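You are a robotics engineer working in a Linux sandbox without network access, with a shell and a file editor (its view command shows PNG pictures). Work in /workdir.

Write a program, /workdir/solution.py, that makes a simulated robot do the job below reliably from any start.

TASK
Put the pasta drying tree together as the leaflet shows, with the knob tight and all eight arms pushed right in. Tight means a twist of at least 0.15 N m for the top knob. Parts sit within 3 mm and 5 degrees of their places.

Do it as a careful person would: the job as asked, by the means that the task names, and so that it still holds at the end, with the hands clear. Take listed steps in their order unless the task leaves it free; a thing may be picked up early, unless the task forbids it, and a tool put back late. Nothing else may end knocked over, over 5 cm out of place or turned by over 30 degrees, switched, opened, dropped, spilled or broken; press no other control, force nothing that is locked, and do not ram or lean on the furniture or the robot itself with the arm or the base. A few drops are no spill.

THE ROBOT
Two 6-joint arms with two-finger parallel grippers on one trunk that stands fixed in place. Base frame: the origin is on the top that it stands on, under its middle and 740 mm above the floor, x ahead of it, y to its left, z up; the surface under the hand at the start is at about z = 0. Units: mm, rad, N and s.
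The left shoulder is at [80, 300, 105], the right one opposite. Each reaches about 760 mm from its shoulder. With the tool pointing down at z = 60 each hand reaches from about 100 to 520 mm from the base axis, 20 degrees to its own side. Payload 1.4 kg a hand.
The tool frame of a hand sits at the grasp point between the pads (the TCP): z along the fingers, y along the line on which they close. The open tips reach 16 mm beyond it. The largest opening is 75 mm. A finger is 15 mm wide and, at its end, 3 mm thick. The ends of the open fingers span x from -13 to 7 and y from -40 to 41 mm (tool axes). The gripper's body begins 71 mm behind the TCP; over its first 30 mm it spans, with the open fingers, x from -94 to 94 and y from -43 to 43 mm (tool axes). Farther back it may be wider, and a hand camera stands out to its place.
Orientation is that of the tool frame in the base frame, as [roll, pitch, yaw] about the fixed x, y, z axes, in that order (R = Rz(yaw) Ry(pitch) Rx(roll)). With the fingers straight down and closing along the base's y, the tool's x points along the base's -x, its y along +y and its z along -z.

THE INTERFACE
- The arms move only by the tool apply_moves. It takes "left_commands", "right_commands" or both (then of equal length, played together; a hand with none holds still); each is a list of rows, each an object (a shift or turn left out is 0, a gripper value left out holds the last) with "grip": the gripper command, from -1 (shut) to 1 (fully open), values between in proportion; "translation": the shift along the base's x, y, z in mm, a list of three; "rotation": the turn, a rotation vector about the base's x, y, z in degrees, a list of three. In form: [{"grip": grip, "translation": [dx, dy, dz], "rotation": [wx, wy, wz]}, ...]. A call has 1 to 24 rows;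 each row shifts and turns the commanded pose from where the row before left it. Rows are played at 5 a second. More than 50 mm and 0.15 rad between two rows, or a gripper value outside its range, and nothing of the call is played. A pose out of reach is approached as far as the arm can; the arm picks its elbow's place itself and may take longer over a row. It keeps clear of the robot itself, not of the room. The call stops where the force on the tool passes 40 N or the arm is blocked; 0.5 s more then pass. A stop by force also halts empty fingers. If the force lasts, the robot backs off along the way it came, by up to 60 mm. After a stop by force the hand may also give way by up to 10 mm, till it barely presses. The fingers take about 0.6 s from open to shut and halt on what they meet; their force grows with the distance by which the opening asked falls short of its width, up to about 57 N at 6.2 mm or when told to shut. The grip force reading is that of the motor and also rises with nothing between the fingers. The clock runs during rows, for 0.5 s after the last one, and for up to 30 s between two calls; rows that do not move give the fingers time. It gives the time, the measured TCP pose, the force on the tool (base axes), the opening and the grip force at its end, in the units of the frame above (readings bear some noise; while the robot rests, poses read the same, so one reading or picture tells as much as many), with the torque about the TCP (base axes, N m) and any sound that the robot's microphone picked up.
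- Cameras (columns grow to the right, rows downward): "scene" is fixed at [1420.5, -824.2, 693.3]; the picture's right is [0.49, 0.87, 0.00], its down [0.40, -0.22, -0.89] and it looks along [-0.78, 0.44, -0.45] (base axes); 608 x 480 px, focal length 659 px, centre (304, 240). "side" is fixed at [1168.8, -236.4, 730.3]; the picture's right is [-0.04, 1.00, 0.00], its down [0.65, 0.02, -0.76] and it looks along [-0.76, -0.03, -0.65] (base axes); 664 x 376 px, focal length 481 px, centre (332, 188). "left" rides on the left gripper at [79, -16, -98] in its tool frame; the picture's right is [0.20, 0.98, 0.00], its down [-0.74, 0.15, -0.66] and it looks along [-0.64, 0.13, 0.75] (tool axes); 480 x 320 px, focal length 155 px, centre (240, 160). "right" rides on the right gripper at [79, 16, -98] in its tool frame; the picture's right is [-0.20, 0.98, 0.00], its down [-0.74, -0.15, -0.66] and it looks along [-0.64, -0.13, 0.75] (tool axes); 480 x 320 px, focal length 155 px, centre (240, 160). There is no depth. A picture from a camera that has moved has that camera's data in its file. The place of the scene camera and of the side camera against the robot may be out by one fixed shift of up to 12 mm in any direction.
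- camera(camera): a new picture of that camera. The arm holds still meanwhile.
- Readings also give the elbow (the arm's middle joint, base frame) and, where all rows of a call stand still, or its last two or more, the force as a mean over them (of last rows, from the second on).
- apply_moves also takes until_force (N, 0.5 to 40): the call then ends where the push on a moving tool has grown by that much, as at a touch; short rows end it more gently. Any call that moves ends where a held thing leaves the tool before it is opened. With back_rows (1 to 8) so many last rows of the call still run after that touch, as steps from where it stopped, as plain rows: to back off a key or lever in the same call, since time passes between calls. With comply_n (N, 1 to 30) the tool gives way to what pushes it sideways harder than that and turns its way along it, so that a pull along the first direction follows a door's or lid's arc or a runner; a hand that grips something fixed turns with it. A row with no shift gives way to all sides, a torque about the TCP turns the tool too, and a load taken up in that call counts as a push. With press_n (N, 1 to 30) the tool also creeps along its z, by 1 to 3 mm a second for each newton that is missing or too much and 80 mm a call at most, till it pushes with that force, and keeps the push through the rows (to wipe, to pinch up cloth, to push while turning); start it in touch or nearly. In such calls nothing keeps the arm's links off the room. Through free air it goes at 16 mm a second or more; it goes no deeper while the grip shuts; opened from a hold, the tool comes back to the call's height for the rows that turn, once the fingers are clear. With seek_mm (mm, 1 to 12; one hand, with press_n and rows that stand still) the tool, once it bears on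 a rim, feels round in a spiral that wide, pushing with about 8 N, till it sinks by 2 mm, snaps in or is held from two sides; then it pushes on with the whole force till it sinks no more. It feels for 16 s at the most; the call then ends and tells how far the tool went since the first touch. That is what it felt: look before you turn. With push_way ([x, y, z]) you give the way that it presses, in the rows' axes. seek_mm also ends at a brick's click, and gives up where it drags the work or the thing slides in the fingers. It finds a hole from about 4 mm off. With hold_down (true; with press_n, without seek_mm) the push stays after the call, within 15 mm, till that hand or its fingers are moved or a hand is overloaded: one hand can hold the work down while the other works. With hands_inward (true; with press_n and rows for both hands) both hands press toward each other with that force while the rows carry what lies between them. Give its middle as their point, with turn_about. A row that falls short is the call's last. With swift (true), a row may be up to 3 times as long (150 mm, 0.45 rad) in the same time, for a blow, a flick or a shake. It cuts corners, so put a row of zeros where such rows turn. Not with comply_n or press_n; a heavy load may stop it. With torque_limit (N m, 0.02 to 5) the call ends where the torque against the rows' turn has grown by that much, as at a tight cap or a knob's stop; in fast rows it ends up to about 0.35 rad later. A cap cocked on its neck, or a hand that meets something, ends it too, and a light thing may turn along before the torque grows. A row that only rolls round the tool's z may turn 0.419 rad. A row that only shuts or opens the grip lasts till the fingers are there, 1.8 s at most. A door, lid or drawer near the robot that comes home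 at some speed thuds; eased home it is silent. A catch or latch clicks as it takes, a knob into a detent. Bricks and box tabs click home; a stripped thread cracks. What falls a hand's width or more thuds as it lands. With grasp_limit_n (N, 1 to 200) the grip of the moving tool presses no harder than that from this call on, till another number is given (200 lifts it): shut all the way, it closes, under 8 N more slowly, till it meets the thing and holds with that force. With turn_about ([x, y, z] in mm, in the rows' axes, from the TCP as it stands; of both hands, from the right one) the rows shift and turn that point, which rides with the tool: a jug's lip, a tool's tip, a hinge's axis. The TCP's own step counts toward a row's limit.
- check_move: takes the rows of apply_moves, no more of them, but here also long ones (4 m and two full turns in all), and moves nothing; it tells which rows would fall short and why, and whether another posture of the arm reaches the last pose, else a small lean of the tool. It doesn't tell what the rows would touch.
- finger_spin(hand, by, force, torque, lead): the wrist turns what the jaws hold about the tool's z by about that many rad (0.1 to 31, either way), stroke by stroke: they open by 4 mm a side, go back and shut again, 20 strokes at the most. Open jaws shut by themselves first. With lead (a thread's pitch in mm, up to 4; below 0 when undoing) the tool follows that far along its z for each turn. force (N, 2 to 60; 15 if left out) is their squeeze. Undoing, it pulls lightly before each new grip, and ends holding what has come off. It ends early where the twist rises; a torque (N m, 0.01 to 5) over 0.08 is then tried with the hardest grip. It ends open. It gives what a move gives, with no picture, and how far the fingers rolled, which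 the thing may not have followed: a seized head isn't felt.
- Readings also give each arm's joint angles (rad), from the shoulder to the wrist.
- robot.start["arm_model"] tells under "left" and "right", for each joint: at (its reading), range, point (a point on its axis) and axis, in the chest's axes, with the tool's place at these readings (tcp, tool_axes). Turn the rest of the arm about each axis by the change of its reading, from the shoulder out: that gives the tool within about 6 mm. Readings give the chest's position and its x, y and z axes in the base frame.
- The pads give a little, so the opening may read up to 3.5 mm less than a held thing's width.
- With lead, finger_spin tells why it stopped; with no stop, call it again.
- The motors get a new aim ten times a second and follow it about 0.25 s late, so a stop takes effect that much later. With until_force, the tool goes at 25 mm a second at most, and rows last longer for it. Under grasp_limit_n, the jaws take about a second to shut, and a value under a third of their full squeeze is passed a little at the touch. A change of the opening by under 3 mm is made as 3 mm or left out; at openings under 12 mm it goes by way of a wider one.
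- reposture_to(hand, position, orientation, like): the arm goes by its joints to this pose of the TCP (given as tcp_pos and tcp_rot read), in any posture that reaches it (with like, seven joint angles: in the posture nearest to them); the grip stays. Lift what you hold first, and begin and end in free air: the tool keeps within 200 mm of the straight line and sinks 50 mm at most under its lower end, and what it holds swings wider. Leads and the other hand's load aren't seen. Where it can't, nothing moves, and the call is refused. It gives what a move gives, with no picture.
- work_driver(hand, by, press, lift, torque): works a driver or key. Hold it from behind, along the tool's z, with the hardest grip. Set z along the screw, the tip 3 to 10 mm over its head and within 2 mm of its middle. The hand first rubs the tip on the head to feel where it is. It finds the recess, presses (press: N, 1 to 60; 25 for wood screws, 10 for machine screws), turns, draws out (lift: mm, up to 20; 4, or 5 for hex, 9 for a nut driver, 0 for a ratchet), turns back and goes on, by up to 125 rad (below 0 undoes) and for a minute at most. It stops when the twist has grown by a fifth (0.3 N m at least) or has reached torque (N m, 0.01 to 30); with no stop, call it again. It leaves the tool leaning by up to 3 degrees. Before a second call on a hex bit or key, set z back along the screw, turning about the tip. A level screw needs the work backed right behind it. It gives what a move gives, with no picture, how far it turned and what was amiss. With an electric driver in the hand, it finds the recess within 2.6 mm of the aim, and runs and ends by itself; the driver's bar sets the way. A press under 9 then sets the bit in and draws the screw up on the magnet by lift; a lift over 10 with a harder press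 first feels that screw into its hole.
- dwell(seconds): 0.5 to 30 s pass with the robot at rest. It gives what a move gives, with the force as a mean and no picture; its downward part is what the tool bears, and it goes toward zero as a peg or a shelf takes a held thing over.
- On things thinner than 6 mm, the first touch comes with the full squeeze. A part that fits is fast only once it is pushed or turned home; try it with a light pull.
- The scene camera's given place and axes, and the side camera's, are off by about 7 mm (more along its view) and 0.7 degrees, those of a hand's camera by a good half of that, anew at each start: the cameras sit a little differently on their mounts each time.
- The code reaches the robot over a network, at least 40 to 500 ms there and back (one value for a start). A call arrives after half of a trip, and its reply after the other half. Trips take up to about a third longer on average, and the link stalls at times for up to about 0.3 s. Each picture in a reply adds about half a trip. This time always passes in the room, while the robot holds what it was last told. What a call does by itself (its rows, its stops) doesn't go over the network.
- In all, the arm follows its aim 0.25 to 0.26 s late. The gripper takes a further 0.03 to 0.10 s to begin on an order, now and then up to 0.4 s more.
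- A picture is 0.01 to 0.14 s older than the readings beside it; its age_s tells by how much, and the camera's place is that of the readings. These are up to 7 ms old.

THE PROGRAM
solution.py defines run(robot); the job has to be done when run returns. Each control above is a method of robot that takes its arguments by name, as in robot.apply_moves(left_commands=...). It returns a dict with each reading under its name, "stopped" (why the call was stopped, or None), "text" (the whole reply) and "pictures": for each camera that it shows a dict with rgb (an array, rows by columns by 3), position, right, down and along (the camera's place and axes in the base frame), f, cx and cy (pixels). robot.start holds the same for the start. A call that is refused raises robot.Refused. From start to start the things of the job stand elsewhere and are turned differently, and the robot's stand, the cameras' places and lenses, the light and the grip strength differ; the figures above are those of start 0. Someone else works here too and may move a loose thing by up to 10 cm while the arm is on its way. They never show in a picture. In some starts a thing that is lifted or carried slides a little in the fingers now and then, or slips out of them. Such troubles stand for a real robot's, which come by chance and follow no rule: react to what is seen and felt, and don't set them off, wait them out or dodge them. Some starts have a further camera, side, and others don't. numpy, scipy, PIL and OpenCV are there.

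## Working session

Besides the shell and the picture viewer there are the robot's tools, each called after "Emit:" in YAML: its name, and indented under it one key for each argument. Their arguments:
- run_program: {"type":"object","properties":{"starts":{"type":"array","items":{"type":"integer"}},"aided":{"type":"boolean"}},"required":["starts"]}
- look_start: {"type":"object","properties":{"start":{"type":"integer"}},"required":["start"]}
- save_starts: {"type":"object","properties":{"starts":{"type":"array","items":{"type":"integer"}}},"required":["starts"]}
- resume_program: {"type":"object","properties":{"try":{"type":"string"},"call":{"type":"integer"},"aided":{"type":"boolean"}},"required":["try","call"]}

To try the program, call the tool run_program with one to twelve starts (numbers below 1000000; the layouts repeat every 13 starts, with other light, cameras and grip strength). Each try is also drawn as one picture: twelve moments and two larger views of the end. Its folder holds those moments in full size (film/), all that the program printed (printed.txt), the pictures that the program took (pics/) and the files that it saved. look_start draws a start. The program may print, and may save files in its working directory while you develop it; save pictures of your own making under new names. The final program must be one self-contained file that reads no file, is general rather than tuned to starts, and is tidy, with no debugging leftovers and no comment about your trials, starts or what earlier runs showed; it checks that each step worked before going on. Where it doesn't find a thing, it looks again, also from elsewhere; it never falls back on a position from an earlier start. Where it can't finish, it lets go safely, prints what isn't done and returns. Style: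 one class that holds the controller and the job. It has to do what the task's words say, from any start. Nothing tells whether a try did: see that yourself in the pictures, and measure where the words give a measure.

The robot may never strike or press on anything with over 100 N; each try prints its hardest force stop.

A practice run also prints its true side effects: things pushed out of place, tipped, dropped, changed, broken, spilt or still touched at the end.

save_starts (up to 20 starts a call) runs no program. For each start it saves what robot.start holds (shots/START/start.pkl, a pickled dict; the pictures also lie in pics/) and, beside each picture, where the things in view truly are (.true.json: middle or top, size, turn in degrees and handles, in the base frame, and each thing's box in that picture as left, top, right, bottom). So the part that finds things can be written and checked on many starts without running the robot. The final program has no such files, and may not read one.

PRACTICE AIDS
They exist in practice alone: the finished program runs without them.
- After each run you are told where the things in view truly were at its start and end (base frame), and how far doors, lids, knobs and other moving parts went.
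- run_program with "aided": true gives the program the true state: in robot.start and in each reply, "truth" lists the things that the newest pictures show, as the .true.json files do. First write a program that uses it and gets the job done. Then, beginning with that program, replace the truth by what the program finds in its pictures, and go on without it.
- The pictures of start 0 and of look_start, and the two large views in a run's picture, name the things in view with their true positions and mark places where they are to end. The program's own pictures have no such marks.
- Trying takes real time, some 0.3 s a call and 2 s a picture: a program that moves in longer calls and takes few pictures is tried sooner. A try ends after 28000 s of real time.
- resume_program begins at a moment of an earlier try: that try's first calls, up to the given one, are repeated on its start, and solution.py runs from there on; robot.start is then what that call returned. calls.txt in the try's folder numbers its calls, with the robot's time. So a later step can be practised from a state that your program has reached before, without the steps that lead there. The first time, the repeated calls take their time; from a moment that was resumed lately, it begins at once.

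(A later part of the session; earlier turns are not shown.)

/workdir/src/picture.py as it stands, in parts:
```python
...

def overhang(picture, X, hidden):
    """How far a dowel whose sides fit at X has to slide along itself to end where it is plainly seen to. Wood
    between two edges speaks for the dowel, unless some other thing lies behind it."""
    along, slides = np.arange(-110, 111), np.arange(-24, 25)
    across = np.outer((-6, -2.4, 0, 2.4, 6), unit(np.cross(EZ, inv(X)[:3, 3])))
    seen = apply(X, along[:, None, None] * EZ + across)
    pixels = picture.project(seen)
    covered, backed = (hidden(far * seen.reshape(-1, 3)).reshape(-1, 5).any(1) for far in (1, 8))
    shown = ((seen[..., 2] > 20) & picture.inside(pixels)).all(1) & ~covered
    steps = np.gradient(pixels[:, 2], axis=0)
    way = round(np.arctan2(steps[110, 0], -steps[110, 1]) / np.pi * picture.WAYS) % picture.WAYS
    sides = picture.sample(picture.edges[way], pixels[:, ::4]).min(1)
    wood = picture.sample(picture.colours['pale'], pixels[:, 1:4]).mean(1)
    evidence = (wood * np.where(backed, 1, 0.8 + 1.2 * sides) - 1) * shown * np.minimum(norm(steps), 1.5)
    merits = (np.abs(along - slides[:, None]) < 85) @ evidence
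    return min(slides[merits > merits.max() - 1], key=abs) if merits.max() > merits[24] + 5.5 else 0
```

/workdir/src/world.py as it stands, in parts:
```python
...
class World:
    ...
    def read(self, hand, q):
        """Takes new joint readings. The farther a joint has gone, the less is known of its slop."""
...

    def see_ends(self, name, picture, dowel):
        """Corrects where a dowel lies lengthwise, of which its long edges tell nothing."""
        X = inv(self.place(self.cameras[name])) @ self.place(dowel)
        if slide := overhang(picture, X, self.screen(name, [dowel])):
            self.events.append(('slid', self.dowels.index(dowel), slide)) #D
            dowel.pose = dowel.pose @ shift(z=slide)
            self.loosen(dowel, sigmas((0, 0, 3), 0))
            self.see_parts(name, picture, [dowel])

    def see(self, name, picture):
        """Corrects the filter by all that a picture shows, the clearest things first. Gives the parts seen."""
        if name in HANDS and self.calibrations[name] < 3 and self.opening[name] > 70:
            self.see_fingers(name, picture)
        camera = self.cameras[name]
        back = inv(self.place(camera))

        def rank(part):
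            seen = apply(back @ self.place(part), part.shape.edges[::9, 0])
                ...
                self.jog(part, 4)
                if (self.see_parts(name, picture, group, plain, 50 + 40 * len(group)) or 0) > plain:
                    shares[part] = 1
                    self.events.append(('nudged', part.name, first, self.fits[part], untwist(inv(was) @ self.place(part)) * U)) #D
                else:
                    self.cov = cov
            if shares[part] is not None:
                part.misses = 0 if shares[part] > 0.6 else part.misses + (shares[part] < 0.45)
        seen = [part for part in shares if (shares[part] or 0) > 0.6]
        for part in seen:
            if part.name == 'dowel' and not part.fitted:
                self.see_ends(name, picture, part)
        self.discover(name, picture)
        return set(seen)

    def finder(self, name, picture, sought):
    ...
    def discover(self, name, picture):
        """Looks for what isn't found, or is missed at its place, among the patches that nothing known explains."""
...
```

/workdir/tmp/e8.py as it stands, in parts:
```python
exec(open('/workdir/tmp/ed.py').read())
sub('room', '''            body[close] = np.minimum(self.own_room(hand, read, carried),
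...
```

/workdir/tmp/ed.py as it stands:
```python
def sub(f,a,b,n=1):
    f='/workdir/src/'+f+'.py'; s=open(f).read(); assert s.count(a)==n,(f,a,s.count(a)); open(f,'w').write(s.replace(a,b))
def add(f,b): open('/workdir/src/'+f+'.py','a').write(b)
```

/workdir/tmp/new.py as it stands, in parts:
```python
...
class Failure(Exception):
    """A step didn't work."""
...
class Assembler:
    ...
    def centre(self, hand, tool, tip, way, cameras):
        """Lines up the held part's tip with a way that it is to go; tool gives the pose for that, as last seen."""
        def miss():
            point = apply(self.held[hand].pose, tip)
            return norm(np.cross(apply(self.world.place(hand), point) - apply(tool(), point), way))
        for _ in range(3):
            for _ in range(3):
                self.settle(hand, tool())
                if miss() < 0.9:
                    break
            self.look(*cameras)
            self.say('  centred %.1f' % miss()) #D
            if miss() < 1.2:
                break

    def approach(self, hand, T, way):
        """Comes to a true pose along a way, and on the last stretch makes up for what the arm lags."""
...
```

View /workdir/tmp/m.png

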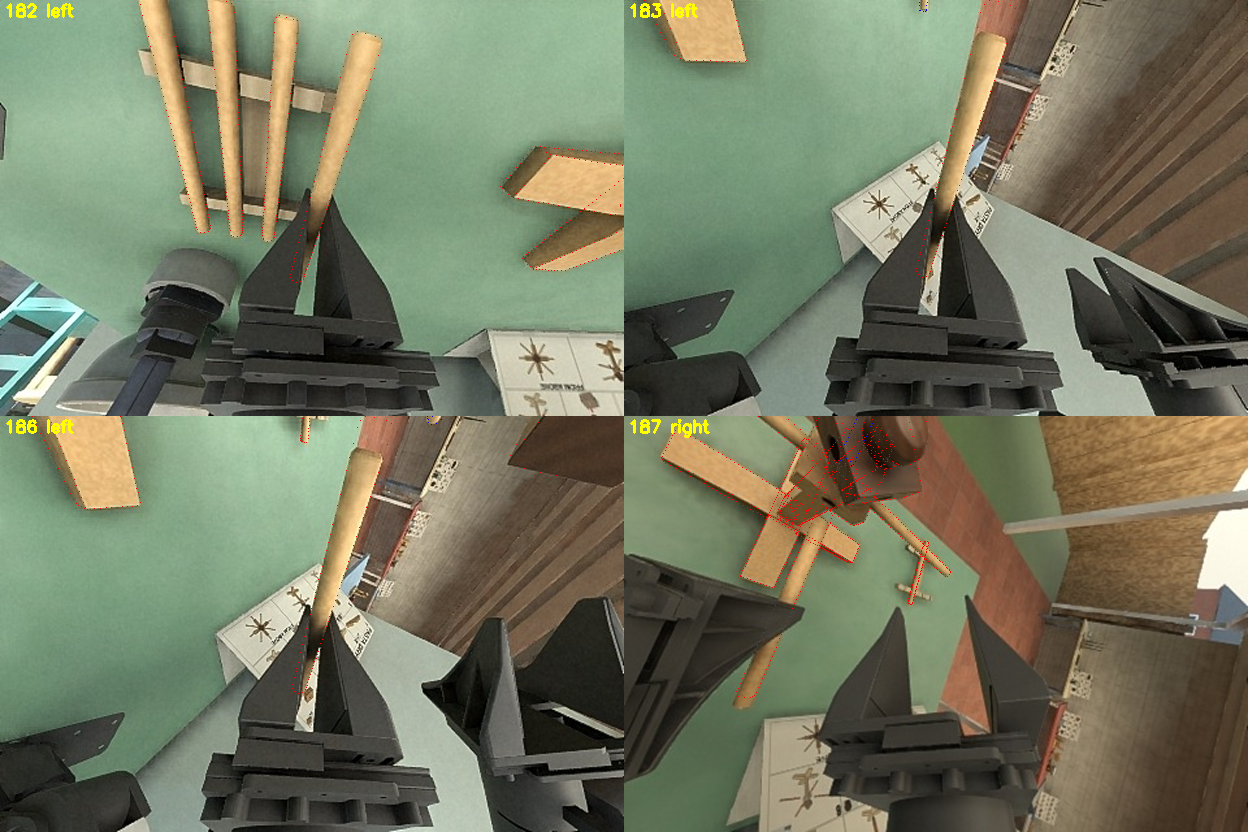

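```bash
cd /workdir && pkill -f tmp/h1.py; cat > tmp/e9.py <<'EOF'
exec(open('/workdir/tmp/ed.py').read())
import re
s=open('/workdir/src/picture.py').read(); i=s.index('\n\ndef overhang'); open('/workdir/src/picture.py','w').write(s[:i])
s=open('/workdir/src/world.py').read(); i=s.index('    def see_ends'); j=s.index('    def see(self'); open('/workdir/src/world.py','w').write(s[:i]+s[j:])
sub('world', '''        seen = [part for part in shares if (shares[part] or 0) > 0.6]
        for part in seen:
            if part.name == 'dowel' and not part.fitted:
                self.see_ends(name, picture, part)
        self.discover(name, picture)
        return set(seen)
''', '''        self.discover(name, picture)
        return {part for part in shares if (shares[part] or 0) > 0.6}
''')
sub('control', '''            if miss() < 1.2:
                break

    def approach''', '''            if miss() > 15:
                raise Failure('the tree has moved')
            if miss() < 1.2:
                break

    def approach''')
EOF
python3 tmp/e9.py; diff bak/src_045/picture.py src/picture.py; diff bak/src_045/world.py src/world.py; grep -h centred runs/04[4-7]_*/log.txt | awk '{print $NF}' | sort -rn | head -14 | tr '\n' ' '; grep -l "centred \(1[5-9]\|[2-9][0-9]\|[0-9][0-9][0-9]\)\." runs/04[1-7]_*/log.txt; ./lg 047_start99 | awk '/check the arms 1/{p=1} p' | grep -v given | cut -c1-125 | head -40
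```

```text
337c337
<                 cov = self.cov.copy()
---
>                 cov, plain = self.cov.copy(), max(0.75, shares[part] + 0.33 * (part in racks))
340c340
<                 if (self.see_parts(name, picture, group, 0.75, 50 + 40 * len(group)) or 0) > 0.75:
---
>                 if (self.see_parts(name, picture, group, plain, 50 + 40 * len(group)) or 0) > plain:
101.1 29.1 22.7 18.2 12.2 11.4 10.7 10.6 10.5 10.5 10.1 10.0 10.0 9.6 runs/042_start53/log.txt
runs/044_start72/log.txt
runs/047_start92/log.txt
[1131 #344 t=2122] STEP check the arms 1
[1134 #345 t=2129] event right nudged dark hub (0.47, 214) (0.89, 207) [-16.71 -0.99 -0.58 0.18 -2.01 -0.01]
[1134 #345 t=2129] event right nudged knob (0.44, 133) (0.95, 118) [-0.27 -0.42 -0.02 0.08 -0.13 0.02]
[1134 #345 t=2129] event right nudged dowel (0.36, 327) (0.97, 352) [ 2.37 -0.65 2.8 1.04 1.44 -0.17]
[1142 #347 t=2145] event right nudged upper foot (0.33, 409) (1.0, 407) [ 0.41 4.88 -0.05 -0. 0. 0.15]
[1158 #351 t=2170] event right nudged dark hub (0.59, 232) (0.86, 243) [ 5.88 -3.75 -0.1 -0.44 -0.08 2.6 ]
[1158 #351 t=2170] CHECK ('pale hub', 0) 5 0 13.4 
[1158 #351 t=2170] CHECK ('pale hub', 1) 2 0 15.6 
[1158 #351 t=2170] CHECK ('pale hub', 2) 2 0 14.5 
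[1158 #351 t=2170] CHECK ('pale hub', 3) 2 0 15.4 
[1158 #351 t=2170] CHECK ('dark hub', 0) 4 0 13.3 
[1158 #351 t=2170] CHECK ('dark hub', 1) 4 0 16.2 
[1158 #351 t=2170] CHECK ('dark hub', 2) 5 0 15.3 
[1158 #351 t=2170] CHECK ('dark hub', 3) 2 0 13.2 
[1158 #351 t=2170] STEP push in arm 7 2
[1158 #351 t=2170] PAIR ('dark hub', 0) 1 2.0 [ 8. 10.]
[1158 #351 t=2170] FETCH dowel direct 2.0 left detour inf None
[1158 #351 t=2170] TAKE left dowel [ 0. 0. 0. -48.6 117.34 25.3 ] [-84.44 11.02 84.22 36.99 -33.59 95.27]
[1162 #352 t=2178] hover [ 1.94 -2.35 1.03 -1.21 -0.8 1.48] [0.48 0.55 0.63 0.24 0.22 0.22]
[1165 #353 t=2182] at grasp [ 1.15 -2.02 2.53 -0.18 0.35 -0.2 ]
[1169 #354 t=2194] lifted 11.2 [ 0.98 -0.06 2.14 0.28 0.76 -0.41] [0.61 0.72 0.77 0.83 0.66 0.53]
[1175 #357 t=2203] PLANT left ('dark hub', 0) ['left', 'right'] [ -2.02 4.23 -29.44] [-84.8 6.93 88.43 35.36 -29.84 97.69]
[1186 #359 t=2222] centred 1.3
[1194 #361 t=2239] centred 2.3
[1202 #363 t=2255] centred 2.3
[1206 #365 t=2261] pushed [0.46 0.25 2.71] 
[1212 #367 t=2268] pushed [ 1.2 -0.18 11.04] 
[1218 #369 t=2276] pushed [ 0.79 -0.07 16.29] 
[1224 #371 t=2283] pushed [ 1.17 -0.13 16.31] 
[1228 #373 t=2287] PLANTED ('dark hub', 0) 17.0 
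[1228 #373 t=2287] STEP push in arm 8 2
[1228 #373 t=2287] PAIR ('dark hub', 3) 7 3.7 [10.]
[1228 #373 t=2287] FETCH dowel direct 3.7 left detour inf None
[1228 #373 t=2287] TAKE left dowel [ 0. 0. 0. 115.37 88.52 -47.79] [-43.28 -3. 140.36 -60.28 5.36 -82.57]
[1233 #374 t=2301] event left nudged dowel (0.56, 263) (0.92, 251) [ -2.3 -18.48 -7.02 6.49 -1.68 1.43]
[1233 #374 t=2301] hover [-8.32 2.24 17.89 -1. 6.72 -0.94] [0.45 2.28 1.72 1.52 0.3 0.88]
[1233 #374 t=2301] FAILURE the dowel has moved
[1233 #374 t=2301] STEP push in arm 8 3
[1238 #375 t=2315] event scene nudged upper foot (0.46, 124) (0.98, 138) [-0.08 1.03 -0.01 0. 0.01 2.22]
[1238 #375 t=2315] event scene nudged dark hub (0.5, 129) (0.88, 126) [ 4.54 -5.57 -0. 0.67 0.63 2.34]
```

```bash
cd /workdir && ls && diff -r src bak/src_047 | head -150; cat mk.sh
```

```text
__pycache__
bak
lg
mk.sh
old
pics
py
runs
shots
sm
solution.py
src
st
start0
tmp
tools_ba.py
tools_crop.py
tools_dev.py
tools_fit.py
tools_mont.py
tools_sheet.py
tools_truth.py
diff -r src/control.py bak/src_047/control.py
203,204d202
<             if miss() > 15:
<                 raise Failure('the tree has moved')
diff -r src/picture.py bak/src_047/picture.py
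169a170,187
> 
> 
> def overhang(picture, X, hidden):
>     """How far a dowel whose sides fit at X has to slide along itself to end where it is plainly seen to. Wood
>     between two edges speaks for the dowel, unless some other thing lies behind it."""
>     along, slides = np.arange(-110, 111), np.arange(-24, 25)
>     across = np.outer((-6, -2.4, 0, 2.4, 6), unit(np.cross(EZ, inv(X)[:3, 3])))
>     seen = apply(X, along[:, None, None] * EZ + across)
>     pixels = picture.project(seen)
>     covered, backed = (hidden(far * seen.reshape(-1, 3)).reshape(-1, 5).any(1) for far in (1, 8))
>     shown = ((seen[..., 2] > 20) & picture.inside(pixels)).all(1) & ~covered
>     steps = np.gradient(pixels[:, 2], axis=0)
>     way = round(np.arctan2(steps[110, 0], -steps[110, 1]) / np.pi * picture.WAYS) % picture.WAYS
>     sides = picture.sample(picture.edges[way], pixels[:, ::4]).min(1)
>     wood = picture.sample(picture.colours['pale'], pixels[:, 1:4]).mean(1)
>     evidence = (wood * np.where(backed, 1, 0.8 + 1.2 * sides) - 1) * shown * np.minimum(norm(steps), 1.5)
>     merits = (np.abs(along - slides[:, None]) < 85) @ evidence
>     return min(slides[merits > merits.max() - 1], key=abs) if merits.max() > merits[24] + 5.5 else 0
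diff -r src/world.py bak/src_047/world.py
305a306,314
>     def see_ends(self, name, picture, dowel):
>         """Corrects where a dowel lies lengthwise, of which its long edges tell nothing."""
>         X = inv(self.place(self.cameras[name])) @ self.place(dowel)
>         if slide := overhang(picture, X, self.screen(name, [dowel])):
>             self.events.append(('slid', self.dowels.index(dowel), slide)) #D
>             dowel.pose = dowel.pose @ shift(z=slide)
>             self.loosen(dowel, sigmas((0, 0, 3), 0))
>             self.see_parts(name, picture, [dowel])
> 
346a356,359
>         seen = [part for part in shares if (shares[part] or 0) > 0.6]
>         for part in seen:
>             if part.name == 'dowel' and not part.fitted:
>                 self.see_ends(name, picture, part)
348c361
<         return {part for part in shares if (shares[part] or 0) > 0.6}
---
>         return set(seen)
#!/bin/bash
# mk.sh dev [checkpoint] | final
cd /workdir/src; ALL="kin.py shapes.py picture.py finder.py world.py room.py control.py job.py knob.py arms.py"
if [ "$1" = final ]; then cat $ALL | grep -v ' #D$' > ../solution.py
else cat $ALL dev.py > ../solution.py; [ -n "$2" ] && echo "RESUME = '/workdir/runs/$2'" >> ../solution.py; fi
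python3 -m py_compile ../solution.py
```

```bash
cd /workdir && cat src/arms.py
```

```text
    # ------------------------------------------------------------ the arms of the tree

    SOCKETS = rz(circle(4)) @ shift(29, 0, 13) @ ry(np.pi / 2)  # at the mouth, with z outward and x downward
    DEPTH = 17

    def mouth(self, socket):
        return self.world.place(self.world.part[socket[0]]) @ self.SOCKETS[socket[1]]

    def aim_at(self, socket):
        """The pose of a dowel that is right in a socket, and the way out of there."""
        mouth = self.mouth(socket)
        return mouth @ shift(z=85 - self.DEPTH), 40 * mouth[:3, 2]

    def transfers(self, goals, starts):
        """What it costs to get a dowel to each rated goal from each rated start, directly or by way of the table."""
        leaving, taking = ([min(50, *(cost.min() for cost, _ in rated.values())) for rated in some]
                           for some in (goals, starts))
        direct = [[self.choose(self.world.dowels[0], start, goal)[0] for start in starts] for goal in goals]
        return np.minimum(direct, 40 + np.add.outer(leaving, taking))

    def pair(self):
        """The dowel and the socket to take next, such that those left over suit one another even if they come last."""
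        world = self.world
        sockets = [socket for socket, dowel in self.arms.items() if not dowel]
        due = [socket for socket in sockets if socket[0] == sockets[0][0]]
        for hand, dowel in self.held.items():
            if dowel:
                return dowel, min(due, key=lambda socket: self.twins(hand, *self.aim_at(socket))[1].min())
        dowels = [dowel for dowel in world.dowels if not dowel.fitted]
        for dowel in dowels:
            self.locate(dowel)

        def crowd(filled):
            return self.room.scene(dowels) + [(dowel.shape, self.aim_at(socket)[0]) for socket in filled]

        def rates_last(socket):
            others = set(due if socket in due else sockets) - {socket}
            return self.rates(dowels[0], *self.aim_at(socket), crowd(others))
        now = self.transfers([self.rates(dowels[-1], *self.aim_at(socket)) for socket in due],
                             [self.rates_here(loose) for loose in dowels])
        last = self.transfers([rates_last(socket) for socket in sockets],
                              [self.rates_here(loose, crowd(sockets)) for loose in dowels])
        last += 6 * ramp(np.array([norm((world.place(loose) - self.site)[:2, 3]) for loose in dowels]), 350, 150)

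        def total(choice):
            rest = np.delete(np.delete(last, choice[0], 0), choice[1], 1)
            return now[choice] + 0.7 * rest[linear_sum_assignment(rest)].sum()
        i, j = min(np.ndindex(now.shape), key=total)
        self.say('PAIR', sockets[i], world.dowels.index(dowels[j]), '%.1f' % now[i, j], last[linear_sum_assignment(last)].round()) #D
        return dowels[j], sockets[i]

    def add_arm(self):
        self.locate(self.world.part['post'])
        dowel, socket = self.pair()
        self.plant(self.fetch(dowel, *self.aim_at(socket)), socket)

    def plant(self, hand, socket):
        """Pushes the held dowel into a socket, following the tree as it gives way, until it goes no deeper."""
        world, dowel, hub = self.world, self.held[hand], self.world.part[socket[0]]
        mouth = self.mouth(socket)
        seat = inv(mouth) @ self.twin(hand, *self.aim_at(socket))
        tip, lift = apply(inv(seat), -self.DEPTH * EZ), 0.6

        def tool(depth):
            return self.mouth(socket) @ moved(seat, (-lift * (depth < 9), 0, self.DEPTH - depth)) @ inv(dowel.pose)

        def offset():
            """How far the dowel's tip is above, beside and inside the mouth."""
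            return apply(inv(self.mouth(socket)) @ world.place(dowel), tip) * [-1, 1, -1]

        def look():
            world.jog(hub, 0.9)
            world.jog(dowel, 0.4)
            self.look(*cameras)
            self.say('  pushed', offset(), self.truth_in(hub, self.SOCKETS[socket[1]])) #D
            return offset()[2]

        def push():
            """Pushes from just before the mouth. True if the tip gets to the bottom."""
            start, before = self.mouth(socket), 0
            self.ease(hand, tool(5))
            for count in range(11):
                depth = look()
                short, given = self.DEPTH - depth, -(inv(start) @ self.mouth(socket))[2, 3]
                self.say('   given %.1f' % given) #D
                if depth - before < 1 and short < 3.2 and given > 3 * max(1, short):
                    return True
                if given > 20 or (depth < 0 and (given > 12 or count > 3)):
                    break
                goal, before = tool(depth + np.clip(13 - given, 1, 6)), depth
                self.slide(hand, blend(world.place(hand), goal, np.array(0.45)))
                self.settle(hand, goal, 0.8)
            return False

        def withdraw():
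            """Draws the tip out of the socket, though the tree follows it some way, and sees where it ends."""
            for _ in range(3):
                self.back_out(hand, moved(world.place(hand), (20 + max(offset()[2], 0)) * mouth[:3, 2]))
                world.loosen(dowel, sigmas((0, 0, 2), 0))
                if look() < -5:
                    break

        def insert():
            for _ in range(3):
                self.slide(hand, tool(-8))
                self.centre(hand, partial(tool, -8), tip, mouth[:3, 2], cameras)
                sag = self.sag[hand].copy()
                try:
                    if push():
                        return
                finally:
                    self.sag[hand] = sag
                withdraw()
            raise Failure("an arm doesn't go right in")

        planned = tool(-30)
        self.travel(hand, planned, tool(25))
        self.examine(hand)
        across = unit(np.cross(world.place(world.cameras[hand])[:3, 3] - mouth[:3, 3], mouth[:3, 2]))
        cameras = self.watch(hand, apply(mouth, np.outer((2, 14, 40), EZ)),
                             [tool(-30), tool(25), tool(20) @ shift(z=-self.BACK)], 110,
                             lambda away: 3 * (away @ across) ** 2 - 3 * (away @ mouth[:3, 2] - 0.45) ** 2)
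        self.confirm(hub, cameras, planned, partial(tool, -30))
        self.say('PLANT', hand, socket, cameras, offset(), ik(hand, tool(0)) / DEG) #D
        try:
            self.slide(hand, tool(-24))
            insert()
        except Failure:
            if self.held[hand]:
                self.back_out(hand, tool(-30))
            world.jog(hub)
            raise
        pivot = self.SOCKETS[socket[1]] @ shift(z=-8)
        world.reset(dowel, hub, pivot @ ry(3 * DEG) @ shift(z=93 - self.DEPTH), sigmas((0.2, 0.2, 1.5), 0.1),
                    scatter(sigmas((0, 0, 0.3), (0.3, 0.3, 0)), shift(z=-76)))
        world.loosen(dowel, sigmas(0, (1, 1, 0)), world.place(hub) @ pivot)
        self.release(hand, self.gape(12, mouth[:3, 2]))
        world.jog(hub)
        self.expect(dowel, *cameras)
        self.say('PLANTED', socket, '%.1f' % self.depth(socket, dowel), self.truth_in(hub, self.SOCKETS[socket[1]])) #D
        self.arms[socket], dowel.fitted, self.checked = dowel, True, False

    def depth(self, socket, dowel):
        return -(inv(self.mouth(socket)) @ self.world.place(dowel) @ shift(z=-85))[2, 3]

    def check_arms(self):
        """Looks at each arm once more. It may have swung in its socket; if it is gone or has crept out, it has to be
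        put in again."""
        world = self.world
        for dowel in self.arms.values():
            world.loosen(dowel, sigmas((0, 0, 2.5), 0))
        seen = Counter()
        for socket, dowel in self.arms.items():
            for _ in range(4):
                if seen[dowel] < 2:
                    world.loosen(dowel, sigmas(0, (2, 0.5, 0)), self.mouth(socket) @ shift(z=-8))
                    seen.update(self.look_at(apply(self.mouth(socket), 70 * EZ), 170, 300))
        for socket, dowel in self.arms.items():
            self.say('CHECK', socket, seen[dowel], dowel.misses, '%.1f' % self.depth(socket, dowel), self.truth_in(world.part[socket[0]], self.SOCKETS[socket[1]])) #D
            gone = not seen[dowel] and dowel.misses > 1
            if gone or self.depth(socket, dowel) < self.DEPTH - 3.7:
                self.arms[socket], dowel.fitted = None, False
            if gone:
                world.lose(dowel)
        self.checked = True

    # ------------------------------------------------------------ the job

    def todo(self):
        """The steps that aren't done yet, in the leaflet's order."""
        part = self.world.part
        steps = [('look over the table', self.explored, self.explore),
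                 ('lay the lower foot', part['lower foot'].fitted, self.lay_foot)]
        steps += [(f'fit the {name}', part[name].fitted, self.start_knob if name == 'knob' else partial(self.fit, name))
                  for name in self.JOINTS]
        steps += [('tighten the knob', self.tight, self.tighten)]
        steps += [(f'push in arm {i + 1}', i < sum(map(bool, self.arms.values())), self.add_arm) for i in range(8)]
        steps += [('check the arms', self.checked, self.check_arms)]
        return [(name, step) for name, done, step in steps if not done]

    def recover(self):
        """Gets the arms out of the way after a failure, and takes a fresh look."""
        world = self.world
        if self.working:
            self.room.shunned[self.working[0]].append(self.working[1])
        self.call('dwell', seconds=1)
        with suppress(Failure):
            self.check_holds()
        if self.explored:
            for hand in HANDS:
                with suppress(Failure):
                    self.park(hand)
            self.look(*world.cameras)

    def finish(self):
        """Puts down what is still held and draws both arms back."""
        for hand in HANDS if self.explored else ():
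            for _ in range(3):
                with suppress(Failure):
                    if self.held[hand]:
                        self.put(hand, self.spots(self.held[hand], 400))
                    self.park(hand)
                    break

    def assemble(self):
        tries, failure = Counter(), None
        while (todo := self.todo()) and tries[todo[0][0]] < self.TRIES:
            name, step = todo[0]
            tries[name] += 1
            self.say('STEP', name, tries[name]) #D
            try:
                if failure:
                    self.recover()
                self.working = None
                step()
                self.room.forgive()
                failure = None
            except Failure as error:
                failure = error
                self.say('FAILURE', error) #D
        self.finish()
        if todo:
            print(f"Not done: {', '.join(name for name, _ in todo)}.", f'At the last try {failure}.' if failure else '')


def run(robot):
    Assembler(robot).assemble()
```

```bash
cd /workdir && for d in runs/04[3-7]_*; do l=$(grep -h 'CHECK' $d/printed.txt | sed -E 's/.*\) ([0-9]+) ([0-9]+) (-?[0-9.]+).*/\3/' | tr '\n' ' '); echo "$(basename $d) $l"; done
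```

```text
043_start52 
043_start54 
043_start55 
043_start57 
043_start58 
043_start59 
043_start60 
043_start61 
043_start62 
043_start63 
044_start129 
044_start65 
044_start66 
044_start67 
044_start68 
044_start69 
044_start70 
044_start71 
044_start72 
044_start74 
045_start73 
045_start75 
045_start76 
045_start78 
045_start80 
045_start81 
045_start82 
045_start83 
045_start84 
045_start87 
046_start79 
046_start85 
046_start86 
046_start88 
046_start89 
046_start93 
046_start94 
046_start96 
046_start97 
047_start100 
047_start101 
047_start102 
047_start104 
047_start106 
047_start110 
047_start92 
047_start95 
047_start99 
```

```bash
cd /workdir && cat tmp/v1.py | head -60; sed -n 180,215p src/control.py
```

```text
import numpy as np
E={79:((388,-87),(389,-87),[(370,9,276),(407,-182,275),(468,-142,219),(306,-34,219),(441,-5,219),(294,-108,275),(484,-69,275),(334,-168,219)],-33,12),
85:((400,-92),(400,-92),[(422,-187,275),(495,-71,275),(378,2,275),(318,-40,219),(452,-10,219),(483,-144,219),(306,-117,275),(351,-176,219)],59,-77),
86:((331,-154),(331,-154),[(339,-58,275),(428,-163,276),(321,-251,275),(393,-229,219),(406,-92,219),(266,-82,219),(234,-150,275),(257,-218,219)],130,-5),
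88:((305,-100),(305,-100),[(348,-187,276),(259,-14,275),(397,-132,219),(336,-8,219),(273,-193,219),(212,-72,219),(218,-143,276),(391,-56,275)],162,27),
89:((313,-92),(313,-92),[(358,-178,275),(400,-49,275),(268,-6,275),(345,0,219),(283,-185,219),(405,-123,219),(226,-136,275),(221,-61,219)],-19,117),
93:((392,-91),(392,-91),[(373,4,276),(472,-147,219),(413,-186,275),(310,-39,219),(446,-10,219),(336,-170,219),(297,-112,275),(488,-75,275)],-34,-169),
94:((434,-191),(434,-191),[(508,-127,219),(499,-263,219),(531,-196,275),(367,-120,219),(361,-255,219),(429,-288,275),(438,-94,276),(337,-186,276)],-138,177),
96:((306,-66),(306,-66),[(225,-12,276),(386,-120,276),(282,29,219),(327,-161,219),(211,-89,219),(358,16,275),(252,-147,275),(401,-44,219)],12,-123),
97:((298,-98),(298,-98),[(252,-13,276),(383,-51,276),(323,-4,219),(390,-128,219),(268,-190,219),(204,-73,219),(214,-147,275),(344,-184,275)],163,119)}
for s,(p,d,A,yp,yd) in E.items():
    A=np.array(A,float); c=np.where(A[:,2:]>250,d,p); v=A[:,:2]-c
    az=np.degrees(np.arctan2(v[:,1],v[:,0]))-np.where(A[:,2]>250,yd,yp)
    print(s,np.hypot(*v.T).round(1),((az+45)%90-45).round(0))
        """Settles at a true pose once for each limit that the hand is farther off than, in mm or in degrees."""
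        for limit in limits:
            miss, turn = gap(self.world.place(hand), T)
            if miss > limit or turn > limit * DEG:
                self.settle(hand, T)

    def ease(self, hand, T):
        """Goes a short way straight to a true pose, without lagging aside."""
        wanted = self.world.readings_for(hand, T)
        self.shake(hand, wanted, np.outer(ramp(np.arange(len(self.DITHER)), 13, 0), self.world.joints[hand] - wanted))

    def centre(self, hand, tool, tip, way, cameras):
        """Lines up the held part's tip with a way that it is to go; tool gives the pose for that, as last seen."""
        def miss():
            point = apply(self.held[hand].pose, tip)
            return norm(np.cross(apply(self.world.place(hand), point) - apply(tool(), point), way))
        for _ in range(3):
            for _ in range(3):
                self.settle(hand, tool())
                if miss() < 0.9:
                    break
            self.look(*cameras)
            self.say('  centred %.1f' % miss()) #D
            if miss() > 15:
                raise Failure('the tree has moved')
            if miss() < 1.2:
                break

    def approach(self, hand, T, way):
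        """Comes to a true pose along a way, and on the last stretch makes up for what the arm lags."""
        self.slide(hand, moved(T, -1.5 * way), moved(T, -way))
        self.sag[hand] += np.clip(self.world.readings_for(hand, moved(T, -way)) - self.world.joints[hand], -DEG, DEG)
        self.slide(hand, T)

    def grip(self, hand, opening, force=200):
        self.send(hand, [{'grip': float(np.clip(opening / 37.5 - 1, -1, 1))}] * 2, self.aim[hand], grasp_limit_n=force)
```

```bash
cd /workdir && cat lg; ls runs/047_start99; for d in runs/04[4-7]_*; do l=$(./lg $(basename $d) 2>/dev/null | grep 'CHECK' | sed -E 's/.*\) ([0-9]+) ([0-9]+) (-?[0-9.]+).*/\3/' | tr '\n' ' '); echo "$(basename $d) $l"; done
```

```text
#!/bin/bash
# lg run [from] : compact log
cut -c1-${W:-200} /workdir/runs/$1/log.txt | sed 's/  */ /g; s/np.float64//g' | grep -v '^ *\(File\|~\|self\|\^\|Traceback\)' | tail -n +${2:-1}
calls.txt
ck_1013.pkl
ck_109.pkl
ck_1131.pkl
ck_1158.pkl
ck_1228.pkl
ck_1233.pkl
ck_1288.pkl
ck_159.pkl
ck_197.pkl
ck_269.pkl
ck_309.pkl
ck_32.pkl
ck_352.pkl
ck_40.pkl
ck_614.pkl
ck_667.pkl
ck_738.pkl
ck_76.pkl
ck_805.pkl
ck_846.pkl
ck_907.pkl
ck_962.pkl
film
film.png
log.pkl
log.txt
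pics
printed.txt
solution.py
044_start129 16.0 16.3 15.4 13.7 14.1 14.3 14.3 16.5 
044_start65 15.5 15.6 16.8 15.6 13.9 17.7 15.7 15.4 
044_start66 14.5 15.5 15.5 14.9 15.6 15.6 16.5 18.9 
044_start67 
044_start68 15.9 15.8 15.2 15.3 15.1 17.0 16.8 15.4 
044_start69 15.9 16.3 14.7 15.3 16.3 15.9 15.9 15.5 
044_start70 15.6 15.5 15.6 15.8 15.9 15.7 19.0 15.1 
044_start71 15.5 16.2 16.4 15.6 15.3 15.6 17.0 16.0 
044_start72 17.1 14.1 14.1 14.3 16.5 15.8 14.5 17.4 
044_start74 15.6 14.5 15.4 15.8 17.1 16.3 15.2 16.7 
045_start73 16.1 15.3 15.8 15.2 14.8 16.2 14.6 16.5 
045_start75 15.7 15.6 16.2 14.6 16.4 15.8 16.0 14.2 
045_start76 
045_start78 15.7 16.5 15.8 16.1 14.3 16.6 16.6 14.8 
045_start80 14.3 15.6 14.7 15.8 15.2 15.8 15.3 16.1 
045_start81 14.8 13.5 14.5 15.2 18.2 16.2 15.4 15.9 
045_start82 15.7 16.0 15.8 16.3 15.5 17.4 17.2 16.2 
045_start83 15.6 15.8 16.9 15.5 15.6 16.5 17.3 15.7 
045_start84 15.6 15.2 14.5 15.3 15.6 14.4 15.2 15.3 
045_start87 15.4 15.0 15.8 15.9 18.7 15.7 15.3 15.7 
046_start79 15.4 16.3 14.8 15.6 16.4 15.5 14.5 16.3 
046_start85 16.0 15.9 14.7 15.0 16.3 14.4 16.0 15.4 
046_start86 16.9 17.1 15.2 15.5 16.0 16.5 16.6 16.5 
046_start88 14.9 14.9 14.6 16.7 16.6 15.1 16.5 15.2 
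046_start89 16.1 16.5 16.3 15.6 15.4 15.3 16.2 15.5 
046_start93 16.0 15.8 15.6 16.3 16.0 15.4 16.0 17.4 
046_start94 15.1 15.9 15.6 15.0 15.9 16.5 16.7 16.0 
046_start96 14.8 15.7 15.3 15.4 15.6 14.8 14.8 16.2 
046_start97 14.9 16.6 16.0 15.4 14.8 15.4 16.0 15.0 
047_start100 15.5 16.5 15.4 14.2 19.5 15.3 16.9 15.1 
047_start101 15.1 15.5 15.2 15.7 15.3 15.0 15.7 15.4 
047_start102 17.0 15.8 15.8 15.8 16.0 16.3 16.8 15.8 
047_start104 15.0 18.7 15.9 17.0 18.4 16.5 17.4 16.3 
047_start106 16.2 16.6 15.5 14.8 15.2 15.8 16.3 15.7 
047_start110 16.0 16.3 15.2 16.7 16.9 15.2 15.7 16.1 
047_start92 
047_start95 16.4 15.5 15.8 15.4 16.3 14.3 15.7 15.7 
047_start99 13.4 15.6 14.5 15.4 13.3 16.2 15.3 13.2 14.8 15.5 15.0 13.8 17.1 15.7 14.2 14.5 
```

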